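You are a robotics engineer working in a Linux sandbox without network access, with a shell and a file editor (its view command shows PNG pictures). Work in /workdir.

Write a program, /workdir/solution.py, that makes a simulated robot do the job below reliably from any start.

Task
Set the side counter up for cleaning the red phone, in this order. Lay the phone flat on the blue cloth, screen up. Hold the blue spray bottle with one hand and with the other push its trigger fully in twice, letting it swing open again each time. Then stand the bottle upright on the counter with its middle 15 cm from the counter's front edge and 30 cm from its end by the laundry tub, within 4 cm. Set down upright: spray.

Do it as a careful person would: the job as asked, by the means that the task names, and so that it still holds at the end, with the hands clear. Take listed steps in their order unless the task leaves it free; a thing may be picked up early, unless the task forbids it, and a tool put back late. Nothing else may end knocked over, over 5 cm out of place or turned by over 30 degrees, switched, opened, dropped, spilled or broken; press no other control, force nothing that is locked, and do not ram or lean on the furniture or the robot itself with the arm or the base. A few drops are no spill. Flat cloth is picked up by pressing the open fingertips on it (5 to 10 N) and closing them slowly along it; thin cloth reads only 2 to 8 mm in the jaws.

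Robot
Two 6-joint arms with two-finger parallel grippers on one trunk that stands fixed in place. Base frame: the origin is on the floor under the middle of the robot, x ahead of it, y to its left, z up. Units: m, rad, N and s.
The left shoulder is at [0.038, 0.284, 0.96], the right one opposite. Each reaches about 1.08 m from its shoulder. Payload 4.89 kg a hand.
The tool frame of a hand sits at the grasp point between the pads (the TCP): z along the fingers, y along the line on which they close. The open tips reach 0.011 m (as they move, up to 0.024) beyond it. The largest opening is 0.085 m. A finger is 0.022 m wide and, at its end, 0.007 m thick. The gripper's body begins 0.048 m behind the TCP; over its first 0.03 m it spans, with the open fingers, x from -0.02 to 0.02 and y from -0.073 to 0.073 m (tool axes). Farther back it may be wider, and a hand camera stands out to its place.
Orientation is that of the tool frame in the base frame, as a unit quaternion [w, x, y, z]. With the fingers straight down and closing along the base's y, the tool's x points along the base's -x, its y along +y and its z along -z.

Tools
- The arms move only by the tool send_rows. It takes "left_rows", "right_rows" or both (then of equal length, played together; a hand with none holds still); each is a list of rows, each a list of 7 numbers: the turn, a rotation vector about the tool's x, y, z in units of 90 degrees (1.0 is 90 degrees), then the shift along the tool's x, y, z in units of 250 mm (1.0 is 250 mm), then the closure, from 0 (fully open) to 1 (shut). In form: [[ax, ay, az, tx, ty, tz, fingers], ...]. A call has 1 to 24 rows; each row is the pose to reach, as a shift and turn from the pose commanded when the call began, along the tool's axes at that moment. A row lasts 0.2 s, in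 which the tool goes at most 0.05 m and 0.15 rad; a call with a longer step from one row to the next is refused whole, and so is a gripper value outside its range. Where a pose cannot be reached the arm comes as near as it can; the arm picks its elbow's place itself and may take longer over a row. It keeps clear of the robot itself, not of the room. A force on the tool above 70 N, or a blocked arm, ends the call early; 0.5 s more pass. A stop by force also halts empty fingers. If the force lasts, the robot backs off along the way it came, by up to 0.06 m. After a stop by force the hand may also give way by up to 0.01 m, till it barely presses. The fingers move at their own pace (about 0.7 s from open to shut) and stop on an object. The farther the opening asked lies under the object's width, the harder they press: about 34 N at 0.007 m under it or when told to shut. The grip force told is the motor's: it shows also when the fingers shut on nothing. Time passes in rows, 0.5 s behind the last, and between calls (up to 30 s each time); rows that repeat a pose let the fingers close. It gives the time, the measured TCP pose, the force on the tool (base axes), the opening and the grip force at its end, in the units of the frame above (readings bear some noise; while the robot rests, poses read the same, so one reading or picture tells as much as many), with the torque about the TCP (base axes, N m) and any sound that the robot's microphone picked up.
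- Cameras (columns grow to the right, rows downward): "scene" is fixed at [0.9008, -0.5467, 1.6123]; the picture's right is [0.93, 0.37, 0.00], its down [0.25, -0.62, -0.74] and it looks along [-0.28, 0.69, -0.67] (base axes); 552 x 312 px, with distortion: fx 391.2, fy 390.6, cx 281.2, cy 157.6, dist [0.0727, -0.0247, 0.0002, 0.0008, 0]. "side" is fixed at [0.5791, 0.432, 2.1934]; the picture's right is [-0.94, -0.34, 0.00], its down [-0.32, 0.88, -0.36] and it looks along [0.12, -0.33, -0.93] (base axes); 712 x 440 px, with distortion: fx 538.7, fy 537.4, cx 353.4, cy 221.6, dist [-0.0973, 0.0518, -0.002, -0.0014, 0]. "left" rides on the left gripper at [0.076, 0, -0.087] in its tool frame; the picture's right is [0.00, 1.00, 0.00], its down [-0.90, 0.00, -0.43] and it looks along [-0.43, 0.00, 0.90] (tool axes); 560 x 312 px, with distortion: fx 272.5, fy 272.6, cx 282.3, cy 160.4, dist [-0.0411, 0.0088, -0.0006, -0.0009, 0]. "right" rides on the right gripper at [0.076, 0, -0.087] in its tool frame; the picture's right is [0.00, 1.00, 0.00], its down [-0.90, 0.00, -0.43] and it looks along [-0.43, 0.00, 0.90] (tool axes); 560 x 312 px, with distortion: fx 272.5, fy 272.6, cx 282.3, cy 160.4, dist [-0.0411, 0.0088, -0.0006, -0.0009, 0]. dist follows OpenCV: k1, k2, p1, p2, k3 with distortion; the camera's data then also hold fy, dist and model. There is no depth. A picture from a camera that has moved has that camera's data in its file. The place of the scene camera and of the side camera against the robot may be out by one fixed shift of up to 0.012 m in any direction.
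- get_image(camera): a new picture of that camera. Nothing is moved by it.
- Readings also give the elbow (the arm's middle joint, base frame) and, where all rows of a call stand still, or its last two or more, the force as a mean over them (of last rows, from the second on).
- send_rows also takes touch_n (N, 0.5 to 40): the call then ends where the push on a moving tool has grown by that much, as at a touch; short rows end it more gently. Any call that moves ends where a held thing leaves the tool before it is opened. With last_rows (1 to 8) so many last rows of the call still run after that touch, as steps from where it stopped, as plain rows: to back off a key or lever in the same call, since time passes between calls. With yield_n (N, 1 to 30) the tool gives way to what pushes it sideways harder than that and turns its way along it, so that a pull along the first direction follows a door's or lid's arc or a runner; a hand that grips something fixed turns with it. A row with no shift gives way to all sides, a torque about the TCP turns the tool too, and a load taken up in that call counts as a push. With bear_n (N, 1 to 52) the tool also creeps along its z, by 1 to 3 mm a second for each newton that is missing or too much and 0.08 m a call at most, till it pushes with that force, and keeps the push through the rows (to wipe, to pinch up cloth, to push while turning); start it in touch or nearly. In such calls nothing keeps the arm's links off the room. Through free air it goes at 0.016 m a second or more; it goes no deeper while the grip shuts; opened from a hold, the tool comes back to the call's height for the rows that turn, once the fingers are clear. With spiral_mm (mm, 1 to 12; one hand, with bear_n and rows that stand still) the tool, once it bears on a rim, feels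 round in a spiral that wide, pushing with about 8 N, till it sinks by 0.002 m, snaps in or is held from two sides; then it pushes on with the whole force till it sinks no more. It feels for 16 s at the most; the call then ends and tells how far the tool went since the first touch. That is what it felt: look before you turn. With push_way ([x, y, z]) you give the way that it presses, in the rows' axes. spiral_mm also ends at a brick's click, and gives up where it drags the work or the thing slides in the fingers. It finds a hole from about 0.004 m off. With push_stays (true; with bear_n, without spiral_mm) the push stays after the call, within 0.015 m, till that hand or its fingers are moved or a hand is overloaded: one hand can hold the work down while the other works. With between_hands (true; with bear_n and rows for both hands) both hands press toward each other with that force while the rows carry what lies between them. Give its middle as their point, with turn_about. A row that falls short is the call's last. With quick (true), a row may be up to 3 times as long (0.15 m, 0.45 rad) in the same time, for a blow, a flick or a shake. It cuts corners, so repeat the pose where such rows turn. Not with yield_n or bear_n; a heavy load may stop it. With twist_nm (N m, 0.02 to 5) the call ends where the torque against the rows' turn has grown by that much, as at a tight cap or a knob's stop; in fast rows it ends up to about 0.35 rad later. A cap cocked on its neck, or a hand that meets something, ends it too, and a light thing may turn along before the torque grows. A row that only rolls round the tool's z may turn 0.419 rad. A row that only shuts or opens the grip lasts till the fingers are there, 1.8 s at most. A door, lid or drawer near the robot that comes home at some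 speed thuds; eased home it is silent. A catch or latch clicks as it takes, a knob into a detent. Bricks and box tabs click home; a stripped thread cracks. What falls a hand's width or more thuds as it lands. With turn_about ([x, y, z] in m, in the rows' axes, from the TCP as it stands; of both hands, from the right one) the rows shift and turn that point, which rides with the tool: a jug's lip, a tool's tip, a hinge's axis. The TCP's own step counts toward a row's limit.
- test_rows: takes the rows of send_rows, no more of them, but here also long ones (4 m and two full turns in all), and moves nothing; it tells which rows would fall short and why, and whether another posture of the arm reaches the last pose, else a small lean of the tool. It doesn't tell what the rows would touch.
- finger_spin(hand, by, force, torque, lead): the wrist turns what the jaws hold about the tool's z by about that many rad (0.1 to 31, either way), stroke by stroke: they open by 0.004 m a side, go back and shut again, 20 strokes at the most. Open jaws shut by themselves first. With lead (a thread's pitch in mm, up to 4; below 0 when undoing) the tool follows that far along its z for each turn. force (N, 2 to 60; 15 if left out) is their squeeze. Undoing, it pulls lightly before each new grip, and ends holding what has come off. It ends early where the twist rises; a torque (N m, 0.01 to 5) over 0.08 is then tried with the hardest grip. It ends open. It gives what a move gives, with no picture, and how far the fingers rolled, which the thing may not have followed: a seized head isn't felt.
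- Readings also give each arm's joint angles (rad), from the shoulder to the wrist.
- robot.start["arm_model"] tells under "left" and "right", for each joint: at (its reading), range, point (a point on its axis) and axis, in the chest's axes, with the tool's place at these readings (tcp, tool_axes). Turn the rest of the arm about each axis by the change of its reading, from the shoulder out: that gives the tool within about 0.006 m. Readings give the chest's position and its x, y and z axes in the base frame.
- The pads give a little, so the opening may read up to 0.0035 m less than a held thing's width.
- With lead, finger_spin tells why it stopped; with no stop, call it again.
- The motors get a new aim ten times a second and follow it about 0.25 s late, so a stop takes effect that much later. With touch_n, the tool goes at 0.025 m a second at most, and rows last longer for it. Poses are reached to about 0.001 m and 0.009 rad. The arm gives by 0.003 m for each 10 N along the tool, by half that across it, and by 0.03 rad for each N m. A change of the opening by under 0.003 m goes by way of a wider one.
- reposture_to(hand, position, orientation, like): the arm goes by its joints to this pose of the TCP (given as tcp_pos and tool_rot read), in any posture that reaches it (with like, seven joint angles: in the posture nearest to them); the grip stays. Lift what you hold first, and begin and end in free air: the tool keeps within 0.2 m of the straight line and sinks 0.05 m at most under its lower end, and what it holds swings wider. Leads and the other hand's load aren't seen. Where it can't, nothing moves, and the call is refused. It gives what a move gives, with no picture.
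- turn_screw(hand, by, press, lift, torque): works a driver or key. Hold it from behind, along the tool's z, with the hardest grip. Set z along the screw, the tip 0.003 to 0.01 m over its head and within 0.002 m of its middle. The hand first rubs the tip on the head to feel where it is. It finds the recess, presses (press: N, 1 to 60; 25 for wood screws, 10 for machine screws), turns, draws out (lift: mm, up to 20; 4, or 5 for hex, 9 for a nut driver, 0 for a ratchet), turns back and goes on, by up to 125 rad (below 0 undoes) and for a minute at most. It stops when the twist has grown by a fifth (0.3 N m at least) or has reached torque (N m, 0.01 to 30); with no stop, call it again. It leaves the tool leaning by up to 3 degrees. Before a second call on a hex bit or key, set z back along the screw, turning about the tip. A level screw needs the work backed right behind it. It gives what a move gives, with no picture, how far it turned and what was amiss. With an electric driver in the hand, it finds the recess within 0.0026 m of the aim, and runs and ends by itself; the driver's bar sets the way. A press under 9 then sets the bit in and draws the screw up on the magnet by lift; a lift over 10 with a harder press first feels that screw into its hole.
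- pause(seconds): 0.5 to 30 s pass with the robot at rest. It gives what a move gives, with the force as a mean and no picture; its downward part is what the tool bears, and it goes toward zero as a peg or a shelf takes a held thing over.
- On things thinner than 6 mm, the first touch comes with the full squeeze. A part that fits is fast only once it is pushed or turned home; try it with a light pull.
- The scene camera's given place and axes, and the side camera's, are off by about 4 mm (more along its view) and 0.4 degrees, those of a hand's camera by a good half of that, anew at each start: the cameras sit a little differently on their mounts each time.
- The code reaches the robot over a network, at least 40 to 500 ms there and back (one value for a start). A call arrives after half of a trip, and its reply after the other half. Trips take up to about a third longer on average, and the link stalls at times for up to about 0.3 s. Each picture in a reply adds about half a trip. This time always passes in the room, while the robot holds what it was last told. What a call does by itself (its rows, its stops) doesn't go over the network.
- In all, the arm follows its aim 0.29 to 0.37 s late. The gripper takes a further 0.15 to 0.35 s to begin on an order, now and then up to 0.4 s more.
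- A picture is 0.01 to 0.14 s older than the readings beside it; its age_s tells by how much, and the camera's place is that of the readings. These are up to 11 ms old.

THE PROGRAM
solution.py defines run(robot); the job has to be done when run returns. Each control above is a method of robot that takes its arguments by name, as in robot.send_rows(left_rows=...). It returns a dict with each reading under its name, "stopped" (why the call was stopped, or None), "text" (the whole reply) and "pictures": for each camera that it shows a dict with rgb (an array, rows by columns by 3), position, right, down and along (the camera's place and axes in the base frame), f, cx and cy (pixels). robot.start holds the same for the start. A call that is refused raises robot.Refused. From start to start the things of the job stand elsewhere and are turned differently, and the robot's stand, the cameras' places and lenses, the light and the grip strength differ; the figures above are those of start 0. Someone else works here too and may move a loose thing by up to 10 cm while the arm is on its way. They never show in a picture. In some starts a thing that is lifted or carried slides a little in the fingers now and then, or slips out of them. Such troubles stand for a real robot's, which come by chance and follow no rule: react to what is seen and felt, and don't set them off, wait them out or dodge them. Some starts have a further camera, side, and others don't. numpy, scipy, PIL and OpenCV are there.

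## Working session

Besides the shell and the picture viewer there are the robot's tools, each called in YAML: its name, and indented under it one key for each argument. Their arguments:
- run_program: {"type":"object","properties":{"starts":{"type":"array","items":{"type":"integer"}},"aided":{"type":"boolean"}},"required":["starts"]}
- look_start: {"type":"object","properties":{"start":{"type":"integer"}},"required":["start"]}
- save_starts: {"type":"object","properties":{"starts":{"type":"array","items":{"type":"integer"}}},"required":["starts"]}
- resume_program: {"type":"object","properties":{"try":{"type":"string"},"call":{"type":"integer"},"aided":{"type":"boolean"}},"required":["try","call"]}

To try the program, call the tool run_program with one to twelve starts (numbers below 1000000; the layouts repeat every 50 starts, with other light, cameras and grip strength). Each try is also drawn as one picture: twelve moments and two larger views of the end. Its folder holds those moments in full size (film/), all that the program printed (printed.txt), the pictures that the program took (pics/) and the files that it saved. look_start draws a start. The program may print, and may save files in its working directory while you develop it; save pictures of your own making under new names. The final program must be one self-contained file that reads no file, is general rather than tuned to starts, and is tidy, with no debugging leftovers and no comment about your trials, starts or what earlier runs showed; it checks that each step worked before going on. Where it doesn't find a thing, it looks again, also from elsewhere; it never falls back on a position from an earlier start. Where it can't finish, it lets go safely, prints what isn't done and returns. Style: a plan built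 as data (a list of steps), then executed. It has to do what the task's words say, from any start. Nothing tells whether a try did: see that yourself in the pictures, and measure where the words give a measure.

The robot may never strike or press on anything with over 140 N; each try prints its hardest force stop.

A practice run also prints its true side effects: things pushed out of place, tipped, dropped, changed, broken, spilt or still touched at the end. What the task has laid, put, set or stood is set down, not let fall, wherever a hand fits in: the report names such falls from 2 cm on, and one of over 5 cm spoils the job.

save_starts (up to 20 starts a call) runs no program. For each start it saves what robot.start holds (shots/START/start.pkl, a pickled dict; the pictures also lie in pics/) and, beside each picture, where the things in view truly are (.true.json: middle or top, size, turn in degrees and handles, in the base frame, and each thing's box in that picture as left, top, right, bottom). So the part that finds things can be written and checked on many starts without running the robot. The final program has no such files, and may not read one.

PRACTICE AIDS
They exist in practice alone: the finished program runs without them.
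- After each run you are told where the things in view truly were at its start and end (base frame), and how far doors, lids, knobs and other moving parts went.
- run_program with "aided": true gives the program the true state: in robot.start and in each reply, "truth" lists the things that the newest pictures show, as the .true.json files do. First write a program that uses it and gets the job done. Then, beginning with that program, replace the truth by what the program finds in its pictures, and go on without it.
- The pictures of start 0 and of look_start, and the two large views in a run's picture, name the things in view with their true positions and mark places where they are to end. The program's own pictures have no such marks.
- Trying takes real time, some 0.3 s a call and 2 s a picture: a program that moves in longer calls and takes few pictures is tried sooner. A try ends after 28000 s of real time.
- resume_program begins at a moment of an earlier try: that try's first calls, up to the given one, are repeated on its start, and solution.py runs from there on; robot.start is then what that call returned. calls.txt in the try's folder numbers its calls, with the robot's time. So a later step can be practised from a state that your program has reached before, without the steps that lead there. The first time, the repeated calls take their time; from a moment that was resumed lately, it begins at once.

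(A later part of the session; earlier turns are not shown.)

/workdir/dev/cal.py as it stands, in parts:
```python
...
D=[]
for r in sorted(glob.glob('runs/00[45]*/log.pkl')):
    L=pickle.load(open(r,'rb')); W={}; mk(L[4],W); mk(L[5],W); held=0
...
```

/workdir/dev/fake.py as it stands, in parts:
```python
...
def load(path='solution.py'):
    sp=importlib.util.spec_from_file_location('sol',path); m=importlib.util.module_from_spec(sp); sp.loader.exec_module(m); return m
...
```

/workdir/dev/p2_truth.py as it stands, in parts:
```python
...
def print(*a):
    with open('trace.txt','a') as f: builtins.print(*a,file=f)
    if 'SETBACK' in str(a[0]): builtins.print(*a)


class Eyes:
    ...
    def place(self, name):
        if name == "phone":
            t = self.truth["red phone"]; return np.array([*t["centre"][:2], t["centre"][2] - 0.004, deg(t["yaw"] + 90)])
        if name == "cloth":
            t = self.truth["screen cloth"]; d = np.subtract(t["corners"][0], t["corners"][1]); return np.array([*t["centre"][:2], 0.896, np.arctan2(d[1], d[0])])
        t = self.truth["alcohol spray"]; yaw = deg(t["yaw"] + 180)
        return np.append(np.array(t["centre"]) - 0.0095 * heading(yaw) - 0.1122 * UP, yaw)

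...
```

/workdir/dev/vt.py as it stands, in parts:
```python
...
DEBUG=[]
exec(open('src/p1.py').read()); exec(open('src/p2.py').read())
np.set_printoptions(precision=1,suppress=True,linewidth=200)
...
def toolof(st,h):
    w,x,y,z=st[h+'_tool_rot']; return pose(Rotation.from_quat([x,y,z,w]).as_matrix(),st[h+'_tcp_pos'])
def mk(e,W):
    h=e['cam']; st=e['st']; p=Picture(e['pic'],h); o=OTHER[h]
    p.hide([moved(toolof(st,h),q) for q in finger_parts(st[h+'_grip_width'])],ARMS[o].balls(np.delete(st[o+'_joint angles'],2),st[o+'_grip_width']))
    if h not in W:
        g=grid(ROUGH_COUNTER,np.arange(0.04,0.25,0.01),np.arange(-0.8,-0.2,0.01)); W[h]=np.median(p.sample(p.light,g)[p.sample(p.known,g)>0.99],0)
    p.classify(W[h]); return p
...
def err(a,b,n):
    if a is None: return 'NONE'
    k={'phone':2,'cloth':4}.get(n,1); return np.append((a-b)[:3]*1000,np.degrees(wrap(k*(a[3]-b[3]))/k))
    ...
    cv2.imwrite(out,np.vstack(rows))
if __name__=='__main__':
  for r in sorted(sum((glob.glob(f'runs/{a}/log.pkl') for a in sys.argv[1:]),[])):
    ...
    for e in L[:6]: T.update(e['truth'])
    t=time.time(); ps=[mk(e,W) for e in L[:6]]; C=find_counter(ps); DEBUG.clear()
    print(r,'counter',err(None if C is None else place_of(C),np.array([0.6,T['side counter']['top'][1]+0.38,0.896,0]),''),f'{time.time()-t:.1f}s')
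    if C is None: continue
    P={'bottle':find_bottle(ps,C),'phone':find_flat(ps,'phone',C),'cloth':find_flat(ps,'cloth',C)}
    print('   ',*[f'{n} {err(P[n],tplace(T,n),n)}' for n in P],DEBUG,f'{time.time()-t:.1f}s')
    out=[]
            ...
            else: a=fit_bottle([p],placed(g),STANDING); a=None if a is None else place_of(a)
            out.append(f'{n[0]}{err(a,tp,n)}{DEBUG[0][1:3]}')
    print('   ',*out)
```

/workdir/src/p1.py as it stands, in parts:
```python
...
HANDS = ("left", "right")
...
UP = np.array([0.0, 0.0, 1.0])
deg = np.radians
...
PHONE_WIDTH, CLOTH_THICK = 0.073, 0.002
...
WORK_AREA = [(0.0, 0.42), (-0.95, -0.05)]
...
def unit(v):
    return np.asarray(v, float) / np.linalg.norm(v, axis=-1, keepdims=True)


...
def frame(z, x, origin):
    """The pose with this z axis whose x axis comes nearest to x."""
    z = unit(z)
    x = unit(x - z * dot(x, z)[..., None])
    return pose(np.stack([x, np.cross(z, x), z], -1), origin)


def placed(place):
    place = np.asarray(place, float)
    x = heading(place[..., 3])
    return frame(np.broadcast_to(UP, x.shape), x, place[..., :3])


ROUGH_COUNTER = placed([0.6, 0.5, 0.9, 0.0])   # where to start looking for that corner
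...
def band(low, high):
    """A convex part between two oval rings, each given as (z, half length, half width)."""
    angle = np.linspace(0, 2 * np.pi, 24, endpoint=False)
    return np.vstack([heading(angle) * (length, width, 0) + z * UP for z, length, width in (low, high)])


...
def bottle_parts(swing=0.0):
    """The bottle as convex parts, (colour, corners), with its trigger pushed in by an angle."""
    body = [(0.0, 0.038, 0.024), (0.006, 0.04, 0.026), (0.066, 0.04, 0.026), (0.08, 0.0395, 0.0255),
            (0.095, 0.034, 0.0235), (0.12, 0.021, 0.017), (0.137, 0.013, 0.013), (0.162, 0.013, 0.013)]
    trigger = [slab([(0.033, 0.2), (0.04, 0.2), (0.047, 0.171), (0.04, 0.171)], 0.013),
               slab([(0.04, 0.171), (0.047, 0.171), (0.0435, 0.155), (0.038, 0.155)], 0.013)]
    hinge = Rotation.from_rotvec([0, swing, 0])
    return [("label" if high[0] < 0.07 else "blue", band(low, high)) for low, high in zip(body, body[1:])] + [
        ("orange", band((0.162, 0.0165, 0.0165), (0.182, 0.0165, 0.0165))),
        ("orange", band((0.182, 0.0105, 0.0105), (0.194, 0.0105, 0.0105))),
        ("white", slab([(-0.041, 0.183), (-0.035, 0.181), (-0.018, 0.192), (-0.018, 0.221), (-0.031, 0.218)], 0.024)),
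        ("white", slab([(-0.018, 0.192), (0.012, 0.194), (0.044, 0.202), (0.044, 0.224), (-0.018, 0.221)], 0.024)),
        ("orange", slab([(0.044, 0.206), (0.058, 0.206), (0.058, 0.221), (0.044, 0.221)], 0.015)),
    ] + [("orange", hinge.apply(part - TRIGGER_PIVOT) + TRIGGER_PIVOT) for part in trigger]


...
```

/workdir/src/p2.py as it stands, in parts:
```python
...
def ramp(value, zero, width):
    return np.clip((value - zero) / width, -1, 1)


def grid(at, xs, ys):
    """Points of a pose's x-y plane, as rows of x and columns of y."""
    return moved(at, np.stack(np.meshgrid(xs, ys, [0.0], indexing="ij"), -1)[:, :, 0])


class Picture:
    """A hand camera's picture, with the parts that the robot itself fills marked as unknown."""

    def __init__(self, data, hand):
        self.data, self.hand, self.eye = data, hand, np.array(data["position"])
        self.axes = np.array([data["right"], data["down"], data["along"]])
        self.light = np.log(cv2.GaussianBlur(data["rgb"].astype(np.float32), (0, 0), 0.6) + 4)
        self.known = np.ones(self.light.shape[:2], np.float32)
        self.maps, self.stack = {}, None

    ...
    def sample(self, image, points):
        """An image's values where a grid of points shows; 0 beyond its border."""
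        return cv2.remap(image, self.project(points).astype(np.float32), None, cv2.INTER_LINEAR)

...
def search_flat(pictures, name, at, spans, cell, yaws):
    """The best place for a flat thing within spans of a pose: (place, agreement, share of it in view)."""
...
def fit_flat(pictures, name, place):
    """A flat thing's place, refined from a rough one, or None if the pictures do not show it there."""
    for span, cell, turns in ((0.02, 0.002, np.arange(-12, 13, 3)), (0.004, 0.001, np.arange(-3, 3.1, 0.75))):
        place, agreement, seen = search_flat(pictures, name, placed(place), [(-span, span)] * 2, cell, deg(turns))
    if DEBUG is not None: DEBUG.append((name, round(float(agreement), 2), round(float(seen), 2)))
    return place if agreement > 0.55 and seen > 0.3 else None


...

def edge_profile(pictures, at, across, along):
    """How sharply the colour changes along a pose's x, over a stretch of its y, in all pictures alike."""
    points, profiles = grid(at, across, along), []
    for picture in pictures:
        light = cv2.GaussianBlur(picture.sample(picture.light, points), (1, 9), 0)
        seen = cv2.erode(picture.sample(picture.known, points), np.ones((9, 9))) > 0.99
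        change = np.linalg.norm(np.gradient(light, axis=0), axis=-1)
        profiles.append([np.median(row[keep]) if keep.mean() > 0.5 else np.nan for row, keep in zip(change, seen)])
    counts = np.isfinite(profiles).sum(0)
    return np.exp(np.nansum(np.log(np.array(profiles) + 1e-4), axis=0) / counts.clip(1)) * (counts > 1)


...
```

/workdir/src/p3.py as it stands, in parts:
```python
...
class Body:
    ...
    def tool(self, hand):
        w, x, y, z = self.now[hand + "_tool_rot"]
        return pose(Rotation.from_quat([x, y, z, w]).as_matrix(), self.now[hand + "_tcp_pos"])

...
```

```bash
cd /workdir && export OMP_NUM_THREADS=1 OPENBLAS_NUM_THREADS=1 && python3 - <<'E'
s=open('src/p1.py').read()
a=s.index("    body = [(0.0, 0.038"); b=s.index("    trigger = [slab")
s=s[:a]+'''    body = [(0.0, 0.041, 0.0245), (0.071, 0.0422, 0.0252), (0.08, 0.0412, 0.025), (0.095, 0.0345, 0.021),
            (0.11, 0.0265, 0.018), (0.125, 0.018, 0.0168), (0.139, 0.0126, 0.0126), (0.162, 0.0126, 0.0126)]
'''+s[b:]
s=s.replace('''("label" if high[0] < 0.07 else "blue"''','''("blue" if low[0] else "label"''').replace("band((0.162, 0.0165, 0.0165), (0.182, 0.0165, 0.0165))","band((0.162, 0.016, 0.016), (0.182, 0.016, 0.016))")
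open('src/p1.py','w').write(s)
E
python3 dev/vt.py '00[45]*' | sed 's/runs.//;s/.log.pkl//'
```

```text
004_start1 counter [21.9 -5.1 -2.   2.5] 3.7s
    bottle [-1.4 -2.  -0.4  0.4] phone [-1.3 -1.4 -2.  -0.3] cloth [-1.7 -1.4 -2.  -0.7] [('bottle', 0.87, 0.78, 2779, 1563), ('phone', 0.83, 0.91), ('cloth', 0.94, 0.96)] 5.2s
    p[-0.   1.2 -2.  -0. ](0.91, 0.92) p[-1.   2.9 -2.  -0.3](0.87, 0.91) p[-0.2  1.3 -2.   0.3](0.79, 0.93) b[-3.  -2.8  3.6 -1.2](0.98, 0.9) b[2.2 2.9 2.2 1.5](1.0, 0.94) b[-1.7 -0.9  2.3  0.9](1.0, 0.8)
004_start4 counter [62.   4.  -7.4  0. ] 3.8s
    bottle [ 3.7  2.  -2.5  1.2] phone [ 4.4  2.1 -7.4 -0.2] cloth [ 4.9  1.1 -7.4 -0.2] [('bottle', 0.86, 0.85, 2692, 2324), ('phone', 0.83, 0.95), ('cloth', 0.9, 0.97)] 5.4s
    p[ 2.8  2.1 -7.4 -0.5](0.84, 0.9) p[ 1.9  3.  -7.4 -0.6](0.66, 0.89) p[ 3.2  1.6 -7.4 -0. ](0.78, 0.92) b[2.5 4.2 0.7 2.7](0.99, 0.91) b[0.6 1.  1.1 1.3](0.99, 0.89) b[ 0.  -0.8  1.7  0.1](0.96, 0.88) b[4.8 0.5 0.9 1.4](0.99, 0.9) b[ 4.6  5.3 -0.3 -1.6](0.98, 0.91) b[ 3.5  3.5 -0.1 -1.8](0.99, 0.96) b[ 0.2 -2.  -0.8  0.6](0.99, 0.77)
005_start10 counter [ 6.  2. -6.  0.] 3.6s
    bottle [ 1.6 -1.3 -3.7  0.9] phone [ 3. -2. -6.  1.] cloth [ 2.2 -0.2 -6.  -0.2] [('bottle', 0.96, 0.68, 2612, 1224), ('phone', 0.89, 0.96), ('cloth', 0.93, 0.97)] 4.9s
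    p[ 3.1  0.3 -6.   0.4](0.81, 0.91) p[ 3.8 -2.1 -6.   0.8](0.88, 0.92) p[ 2.   0.6 -6.  -0. ](0.83, 0.86) b[ 4.  -0.9 -1.5  0.6](0.99, 0.87) b[ 2.1 -0.2 -1.6 -1.3](1.0, 0.88) b[ 5.1 -1.5 -2.3  2.6](1.0, 0.88)
005_start11 counter [ 6.  -6.   3.7  0. ] 2.7s
    bottle [-1.6 -2.2  4.7  0.5] phone [-0.4 -2.9  3.7 -0.3] cloth [-0.1 -1.   3.7 -0.2] [('bottle', 0.95, 0.74, 2783, 1288), ('phone', 0.78, 0.84), ('cloth', 0.94, 0.94)] 4.0s
    p[-0.   1.3  3.7 -0.4](0.81, 0.8) p[-1.5  1.2  3.7 -0. ](0.83, 0.51)
005_start2 counter [ 2.   0.  -0.5  0. ] 3.4s
    bottle [-1.8 -0.1  0.6  0.1] phone [-2.   1.8 -0.5  1. ] cloth [-1.9  2.8 -0.5 -0.2] [('bottle', 0.94, 0.7, 4682, 1582), ('phone', 0.84, 0.88), ('cloth', 0.96, 0.95)] 4.6s
    p[ 1.3  2.8 -0.5 -0.6](0.86, 0.88) p[ 1.9  2.4 -0.5 -0.7](0.9, 0.88)
005_start5 counter [ 2.   0.  -1.8  0. ] 3.0s
    bottle [-1.6 -4.   1.3  2.1] phone [-2.  -2.  -1.8  0. ] cloth [-0.8 -2.1 -1.8 -0.2] [('bottle', 0.94, 0.77, 2695, 2264), ('phone', 0.88, 0.94), ('cloth', 0.91, 0.97)] 4.1s
    p[ 0.4 -2.3 -1.8 -1. ](0.89, 0.92) p[ 1.  -2.6 -1.8 -0.9](0.88, 0.9) p[-0.4 -1.4 -1.8 -0.9](0.87, 0.87) b[-1.4 -4.  -0.7 -0.1](0.99, 0.89) b[-9.1 -0.4 -3.6  4.1](0.97, 0.62) b[-5.6 -2.3 -2.5  1.8](0.95, 0.82) b[ 7.8 -3.   0.5 -2.6](0.99, 0.92) b[-2.4 -0.8  1.1  1.8](0.93, 0.89) b[-0.9 -3.  -0.5  1.4](0.97, 0.96) b[-1.9 -1.6  0.1  1.3](0.99, 0.89)
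005_start6 counter [-4.8 -4.6 -2.5  1. ] 3.3s
    bottle [-0.7 -0.1  1.8 -0.9] phone [-0.1 -0.9 -2.5 -1. ] cloth [ 0.1 -0.6 -2.5  0.8] [('bottle', 0.81, 0.77, 2769, 1393), ('phone', 0.82, 0.79), ('cloth', 0.96, 0.93)] 4.5s
    p[-1.2 -0.5 -2.5 -0.7](0.86, 0.91) p[-2.  -2.2 -2.5 -0.1](0.72, 0.56)
005_start7 counter [ 4.   4.  -4.2  0. ] 3.5s
    bottle [ 1.7  1.5 -2.   0.9] phone [-0.9 -0.4 -4.2  1. ] cloth [ 1.2 -2.1 -4.2 -0.2] [('bottle', 0.91, 0.9, 2849, 2452), ('phone', 0.86, 0.91), ('cloth', 0.91, 0.98)] 5.0s
    p[-0.2  1.4 -4.2  0.3](0.91, 0.9) p[ 3.2 -0.5 -4.2  0.7](0.81, 0.9)
005_start8 counter [ 4.   4.  -2.8  0. ] 3.9s
    bottle [ 1.7 -0.3 -2.   1.2] phone [-1.4  0.4 -2.8 -1.2] cloth [ 0.  -0.2 -2.8 -0.2] [('bottle', 0.85, 0.85, 3686, 3753), ('phone', 0.8, 0.86), ('cloth', 0.95, 0.94)] 6.0s
    p[ 3.6  4.1 -2.8 -1. ](0.88, 0.9) p[ 4.5  5.6 -2.8 -0.6](0.82, 0.89) p[ 2.4  4.1 -2.8 -0.1](0.89, 0.86) b[ 2.5  3.9  2.6 -0.8](0.97, 0.93) b[ 3.1  6.1  2.9 -0.9](0.98, 0.96) b[ 2.   3.2  3.4 -1.9](0.99, 0.88)
005_start9 counter [ 0.   0.  -4.6  0. ] 3.5s
    bottle [ 0.4 -1.3 -4.4 -1.5] phone [ 0.4  1.2 -4.6  0.8] cloth [ 0.9  0.9 -4.6 -0.2] [('bottle', 0.87, 0.59, 2417, 1195), ('phone', 0.83, 0.81), ('cloth', 0.96, 0.85)] 5.2s
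    p[-1.9  1.3 -4.6  0.5](0.88, 0.92) p[-0.7 -0.1 -4.6  0.4](0.55, 0.88) p[-1.7  1.2 -4.6  0.3](0.74, 0.92) b[ 1.7 -0.3  3.  -2. ](0.98, 0.89) b[ 0.6  0.2  2.1 -0.1](0.99, 0.89) b[ 0.9  0.1  1.2 -2.1](1.0, 0.82)
```

```bash
cd /workdir && export OMP_NUM_THREADS=1 OPENBLAS_NUM_THREADS=1 && cat > dev/v3.py <<'E'
import sys; exec(open('dev/vt.py').read().split("if __name__")[0])
for r in sorted(glob.glob('runs/00[45]*/log.pkl')):
    L=pickle.load(open(r,'rb')); W={}; ps=[mk(e,W) for e in L[4:10]]; dy=L[0]['truth']['side counter']['top'][1]-0.13
    xs=np.arange(0,0.3,0.002); pr=edge_profile(ps,placed([0.75,0,0.893,np.pi]),xs,np.arange(-0.3,0.3,0.004))
    print(r[5:16],(pr[:60:4]*1000).round().astype(int),(pr[66:88]*1000).round().astype(int))
    xs=np.arange(0.25,0.8,0.002); pr=edge_profile(ps[::2],placed([0.6,dy,0.893,np.pi/2]),xs,np.arange(-0.3,-0.02,0.004))
    pk=find_peaks(pr,prominence=0.004)[0]; print('    end',[(round(xs[k],3),int(pr[k]*1000)) for k in pk].__repr__().replace('np.float64',''),int(np.median(pr[:20])*1000))
E
python3 dev/v3.py
```

```text
004_start1/ [ 1  2  3  3  4  7  7 10  4  5  4  5  7  9  3] [ 3  3  3  5  9 18 35 52 58 48 31 31 38 44 35 23 15 12 13 14 16 14]
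    end [((0.314), 9), ((0.424), 9), ((0.51), 159), ((0.586), 15), ((0.616), 54), ((0.624), 73)] 2
004_start4/ [ 1  2  2  3  3  6 10  6  6  5  4 19 19  5  3] [ 3  4  8 17 33 49 55 41 18 25 46 50 40 27 15 11 11 12 14 13 10 12]
    end [((0.262), 12), ((0.364), 15), ((0.512), 114), ((0.586), 25), ((0.61), 24), ((0.618), 39)] 9
005_start10 [1 2 2 2 2 2 2 2 2 2 2 3 3 2 2] [ 2  2  4  9 21 36 48 44 26 27 32 45 41 30 20 12 10 11 13 13 10  9]
    end [((0.32), 9), ((0.424), 10), ((0.51), 143), ((0.582), 22), ((0.612), 48), ((0.628), 86)] 5
005_start11 [1 3 3 3 3 3 3 2 2 2 2 2 2 2 2] [ 2  4 10 21 37 50 52 35 22 24 41 44 36 24 16 13 12 14 14 12 12 13]
    end [((0.378), 8), ((0.488), 10), ((0.506), 143), ((0.53), 16), ((0.59), 26), ((0.61), 31), ((0.622), 85)] 2
005_start2/ [ 1  4  4  4  4  7  8 11  5  6  4  4  3  3  2] [ 2  2  3  5  9 20 37 52 50 35 42 37 40 45 34 23 15 11 11 13 13 12]
    end [((0.258), 12), ((0.374), 11), ((0.51), 156), ((0.584), 27), ((0.608), 27), ((0.616), 29)] 9
005_start5/ [1 2 2 2 2 2 2 2 2 2 2 2 2 2 2] [ 2  2  2  3  9 20 38 54 58 41 22 29 46 46 32 21 13 11 12 14 15 11]
    end [((0.316), 8), ((0.51), 160), ((0.582), 20), ((0.612), 49), ((0.622), 61), ((0.628), 56)] 4
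005_start6/ [1 4 4 4 3 4 3 3 2 2 2 2 2 2 2] [ 2  3  5  8 15 27 39 38 34 47 47 33 26 29 23 19 15 13 13 12 12 17]
    end [((0.322), 7), ((0.426), 8), ((0.508), 162), ((0.584), 15), ((0.614), 50), ((0.622), 64)] 2
005_start7/ [1 2 2 3 3 3 3 4 3 3 3 3 3 3 2] [ 2  2  2  4  9 19 33 45 46 32 19 33 50 49 36 22 15 13 12 14 15 13]
    end [((0.328), 11), ((0.43), 11), ((0.514), 163), ((0.614), 40), ((0.632), 105)] 5
005_start8/ [1 3 3 4 4 7 7 8 4 5 4 4 5 3 2] [ 2  2  3  4  9 19 33 44 39 29 39 31 36 35 27 17 13 12 12 14 13 12]
    end [((0.43), 9), ((0.514), 175), ((0.59), 26), ((0.598), 24), ((0.616), 41), ((0.626), 64), ((0.632), 63)] 4
005_start9/ [1 3 3 3 3 4 5 5 4 4 4 5 6 4 2] [ 3  3  5  8 12 21 31 32 29 51 55 39 25 25 22 17 14 13 12 13 11 13]
    end [((0.314), 8), ((0.416), 9), ((0.51), 153), ((0.584), 21), ((0.61), 34), ((0.628), 85)] 4
```

```bash
cd /workdir && export OMP_NUM_THREADS=1 OPENBLAS_NUM_THREADS=1 && python3 - <<'E'
s=open('src/p2.py').read()
a=s.index("def edge_profile")
s=s[:a]+'''def find_edge(pictures, at, reach, stretch):
    """The first sharp edge that the pictures agree on, going out along a pose's x: a point on it, or None."""
    outward = np.arange(0, reach, 0.002)
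    points, profiles = grid(at, outward, np.arange(-stretch / 2, stretch / 2, 0.004)), []
    for picture in pictures:
        light = cv2.GaussianBlur(picture.sample(picture.light, points), (9, 1), 0)
        seen = cv2.erode(picture.sample(picture.known, points), np.ones((9, 9))) > 0.99
        change = np.linalg.norm(np.gradient(light, axis=0), axis=-1) + 1e-4
        profiles.append([np.percentile(row[keep], 35) if keep.mean() > 0.6 else np.nan
                         for row, keep in zip(change, seen)])
    counts = np.isfinite(profiles).sum(0)
    sharpness = np.exp(np.nansum(np.log(profiles), axis=0) / counts.clip(1)) * (counts > 1)
    peaks = find_peaks(sharpness, height=max(0.5 * sharpness.max(), 0.015))[0]
    return at[:3, 3] + outward[peaks[0]] * at[:3, 0] if len(peaks) else None


def find_height(pictures):
    """The counter's height, where the lines of sight of both hands to the cloth meet, or None."""
    rough = search_flat(pictures, "cloth", ROUGH_COUNTER, WORK_AREA, 0.004, deg(np.arange(-45, 45, 6)))[0]
    sights = [(picture, fit_flat([picture], "cloth", rough)) for picture in pictures]
    sights = [(picture, place) for picture, place in sights if place is not None]
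    if len({picture.hand for picture, _ in sights}) < 2:
        return None
    eyes = np.array([picture.eye for picture, _ in sights])
    ways = unit([place[:3] + CLOTH_THICK * UP for _, place in sights] - eyes)
    normals = np.eye(3) - ways[:, :, None] * ways[:, None]
    return np.linalg.solve(normals.sum(0), (normals @ eyes[..., None]).sum(0))[2, 0] - CLOTH_THICK


def find_counter(pictures):
    """The pose of the counter's front corner by the tub, x into the counter, or None."""
    height = find_height(pictures)
    if height is None:
        return None
    inside = ROUGH_COUNTER[0, 3] + 0.12
    near, far = (find_edge(pictures, placed([inside, y, height, np.pi]), 0.2, 0.35) for y in (0.22, -0.28))
    if near is None or far is None:
        return None
    along = unit(near - far)
    yaw = np.arctan2(along[1], along[0])
    end = find_edge([picture for picture in pictures if picture.hand == "left"],
                    placed([*(near + 0.16 * np.cross(along, UP)), yaw]), 0.55, 0.28)
    if end is None or abs(yaw - np.pi / 2) > 0.1:
        return None
    return placed([*(near + along * ((end - near) @ along)), yaw - np.pi / 2])


def sideways_error(pictures):
    """How far a camera sits beside its given place, from the mirror line between its open fingers."""
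    picture = pictures[0]
    brightest = np.max([other.light[..., 1] for other in pictures], axis=0)
    fingers = ramp(np.median(brightest) - brightest, 0.8, 0.3).astype(np.float32) + 1
    ys, zs = np.arange(-350, 351) * 0.0002, np.arange(-0.008, 0.012, 0.001)
    view = picture.sample(fingers, grid(picture.tool @ frame(np.array([1.0, 0, 0]), UP, np.zeros(3)), zs, ys))
    shifts = np.arange(-80, 81)
    agreement = [-np.abs(view - np.roll(view[:, ::-1], shift, axis=1)).sum() for shift in shifts]
    return shifts[np.argmax(agreement)] * 0.0001
'''
s=s.replace('''    def __init__(self, data, hand):
        self.data, self.hand, self.eye = data, hand, np.array(data["position"])''','''    def __init__(self, data, hand, tool):
        self.data, self.hand, self.tool, self.eye = data, hand, tool, np.array(data["position"])''')
open('src/p2.py','w').write(s)
s=open('dev/vt.py').read()
s=s.replace("p=Picture(e['pic'],h);","p=Picture(e['pic'],h,toolof(st,h)); p.eye=p.eye+W.get(h+'s',0)*p.tool[:3,1];")
s=s.replace("t=time.time(); ps=[mk(e,W) for e in L[:6]];","t=time.time(); ps=[mk(e,W) for e in L[:6]]; W.update({h+'s':sideways_error([p for p in ps if p.hand==h]) for h in HANDS}); ps=[mk(e,W) for e in L[:6]];")
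s=s.replace("f'{time.time()-t:.1f}s')\n    if C","f'{time.time()-t:.1f}s',[round(W[h+'s']*1000,1) for h in HANDS])\n    if C")
s=s.replace("out.append(f'{n[0]}{err(a,tp,n)}{DEBUG[0][1:3]}')","out.append(f'{n[0]}{err(a,tp,n)}'+('' if a is None else f'L{(a-tp)[:3]@p.tool[:3,1]*1000:.1f}'))")
s=s.replace("DEBUG,f'{time","[d[1:3] for d in DEBUG],f'{time")
open('dev/vt.py','w').write(s)
E
python3 dev/vt.py '00[45]*' | sed 's/runs.//;s/.log.pkl//;s/np.float64//g'
```

```text
004_start1 counter [-1.2 -2.  -1.   0.2] 1.9s [(-0.4), (0.9)]
    bottle [-2.8 -1.8  0.5 -0.5] phone [-1.8 -1.7 -1.  -0.3] cloth [-2.5 -1.3 -1.  -0. ] [(0.87, 0.79), (0.83, 0.9), (0.95, 0.95)] 3.3s
    p[-1.3  0.7 -1.  -0.4]L1.2 p[-1.7  1.1 -1.  -0.6]L1.6 p[-0.9  1.2 -1.   0.7]L0.7 b[ 1.9  4.1  1.7 -0.8]L1.4 b[-1.9 -0.1  2.5 -0.7]L1.4 b[-1.   0.8  2.6  1.7]L1.3
004_start4 counter [ 6.   2.  -6.1  0. ] 1.6s [(-1.7), (-0.1)]
    bottle [ 2.7  1.1 -1.4  1.8] phone [ 3.7  1.4 -6.1 -0.2] cloth [ 4.1  1.  -6.1 -0.2] [(0.85, 0.85), (0.83, 0.94), (0.92, 0.98)] 3.2s
    p[ 2.4  1.5 -6.1 -0.3]L-1.7 p[ 2.3  2.9 -6.1 -0.2]L-1.2 p[ 3.   1.4 -6.1 -0.1]L-2.2 b[2.3 3.4 0.8 1.8]L-0.8 b[0.8 1.3 1.3 1.2]L-0.3 b[ 0.3 -0.6  1.6  0.3]L-0.5 b[4.9 0.4 1.  1.3]L0.4 b[ 4.3  4.7 -0.2 -0.5]L-1.4 b[ 2.2  1.3  0.2 -1.2]L-1.2 b[ 2.   0.9 -0.2 -0.4]L-1.3
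005_start10 counter [ 2.8 -0.  -5.6  0.2] 1.7s [(-0.3), (-0.7)]
    bottle [ 2.4 -2.1 -2.7 -1. ] phone [ 3.4 -2.4 -5.6  1.2] cloth [ 2.7 -0.6 -5.6 -0. ] [(0.94, 0.72), (0.89, 0.96), (0.94, 0.97)] 3.2s
    p[ 2.6  0.6 -5.6 -0.2]L2.4 p[ 3.9 -2.3 -5.6  0.1]L1.7 p[ 1.8  0.5 -5.6 -0.8]L1.8 b[ 7.4 -3.1 -3.4 -0.7]L0.6 b[ 4.1 -1.4 -1.7 -0.9]L0.6 b[ 4.  -1.4 -2.6  1. ]L0.5
005_start11 counter [ 6.  -2.  -0.1  0. ] 1.6s [(3.0), (-0.4)]
    bottle [ 1.2 -1.5  2.2 -0.5] phone [ 1.6 -1.2 -0.1 -0.3] cloth [ 1.9 -1.2 -0.1 -0.2] [(0.96, 0.74), (0.81, 0.88), (0.96, 0.96)] 3.2s
    p[ 1.1 -0.6 -0.1  0.1]L0.4 p[ 0.9 -1.6 -0.1 -0.3]L-0.4
005_start2 counter [ 2.   0.  -2.3  0. ] 1.3s [(-1.2), (-3.2)]
    bottle [ 0.  -1.6 -0.3  1.2] phone [-1.2 -0.1 -2.3  1. ] cloth [-1.  -0.1 -2.3 -0.2] [(0.93, 0.79), (0.85, 0.89), (0.94, 0.95)] 2.6s
    p[-0.2  2.3 -2.3 -0.4]L-0.0 p[ 0.5  1.2 -2.3  0.5]L0.6
005_start5 counter [ 2.   2.  -2.8  0. ] 1.3s [(2.8), (2.4)]
    bottle [-0.9 -1.6  0.4  3.4] phone [-1.   1.  -2.8  0. ] cloth [ 0.2  0.  -2.8 -0.2] [(0.95, 0.76), (0.89, 0.94), (0.9, 0.97)] 2.7s
    p[ 0.2 -0.2 -2.8 -0.8]L-0.2 p[ 2.2 -0.1 -2.8 -0.7]L-0.1 p[ 1.   1.2 -2.8 -0.8]L1.4 b[-5.3  1.  -1.8  1.5]L-0.9 b[-7.7  2.1 -3.6  3.2]L-0.7 b[-4.6  0.2 -2.5  1.9]L-1.4 b[ 0.5 -1.3 -0.9  0.6]L-1.3 b[-1.   2.5  2.6  1.6]L0.3 b[ 1.4 -1.5 -0.5  1.1]L0.5 b[ 2.1 -2.6 -0.7  1.5]L0.6
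005_start6 counter [ 0. -2. -3.  0.] 1.6s [(-0.6), (-0.8)]
    bottle [-0.9 -0.7  1.8 -2.3] phone [ 0.1 -1.6 -3.  -1.2] cloth [ 0.9 -1.1 -3.  -0.2] [(0.82, 0.74), (0.82, 0.79), (0.97, 0.93)] 3.3s
    p[-1.4 -0.3 -3.  -1.2]L-1.2 p[-2.9 -1.7 -3.  -0. ]L-2.0
005_start7 counter [-1.2  2.  -3.2  0.2] 1.6s [(-1.5), (-0.6)]
    bottle [ 0.6  0.1 -0.5 -0.2] phone [-1.7 -2.1 -3.2 -0.3] cloth [ 0.8 -3.4 -3.2 -0. ] [(0.9, 0.9), (0.85, 0.9), (0.91, 0.98)] 3.3s
    p[-0.6  0.5 -3.2  0.3]L0.3 p[ 2.1 -1.3 -3.2  0.3]L-0.5
005_start8 counter [ 0.8  4.  -3.   0.2] 1.6s [(0.1), (0.7)]
    bottle [ 1.2  0.2 -0.8  1.1] phone [-0.7  0.6 -3.  -1. ] cloth [ 0.5  0.4 -3.  -0. ] [(0.85, 0.85), (0.8, 0.87), (0.95, 0.94)] 3.2s
    p[ 2.7  3.9 -3.  -0.6]L-0.6 p[ 3.7  5.4 -3.  -0.4]L-0.7 p[ 1.9  3.6 -3.  -0.5]L-0.3 b[ 1.2  3.5  2.8 -0.5]L-0.0 b[ 2.8  7.1  2.6 -1.2]L-0.4 b[ 1.4  3.4  3.4 -1.6]L-0.2
005_start9 counter [ 0.   2.  -6.3  0. ] 1.6s [(0.2), (-1.3)]
    bottle [ 1.4 -2.1 -5.9 -0.3] phone [ 0.5  0.8 -6.3  0.8] cloth [ 1.8 -0.  -6.3 -0.2] [(0.87, 0.61), (0.84, 0.82), (0.96, 0.86)] 3.1s
    p[-1.5  2.8 -6.3 -0.2]L-1.2 p[-0.7  0.5 -6.3 -0.6]L0.0 p[-0.8  2.4 -6.3  0.8]L-1.3 b[ 4.6 -0.2  2.4 -0.5]L-2.2 b[ 2.9 -0.2  2.1  1.4]L-1.4 b[ 2.9 -0.3  2.1 -3.1]L-1.5
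```

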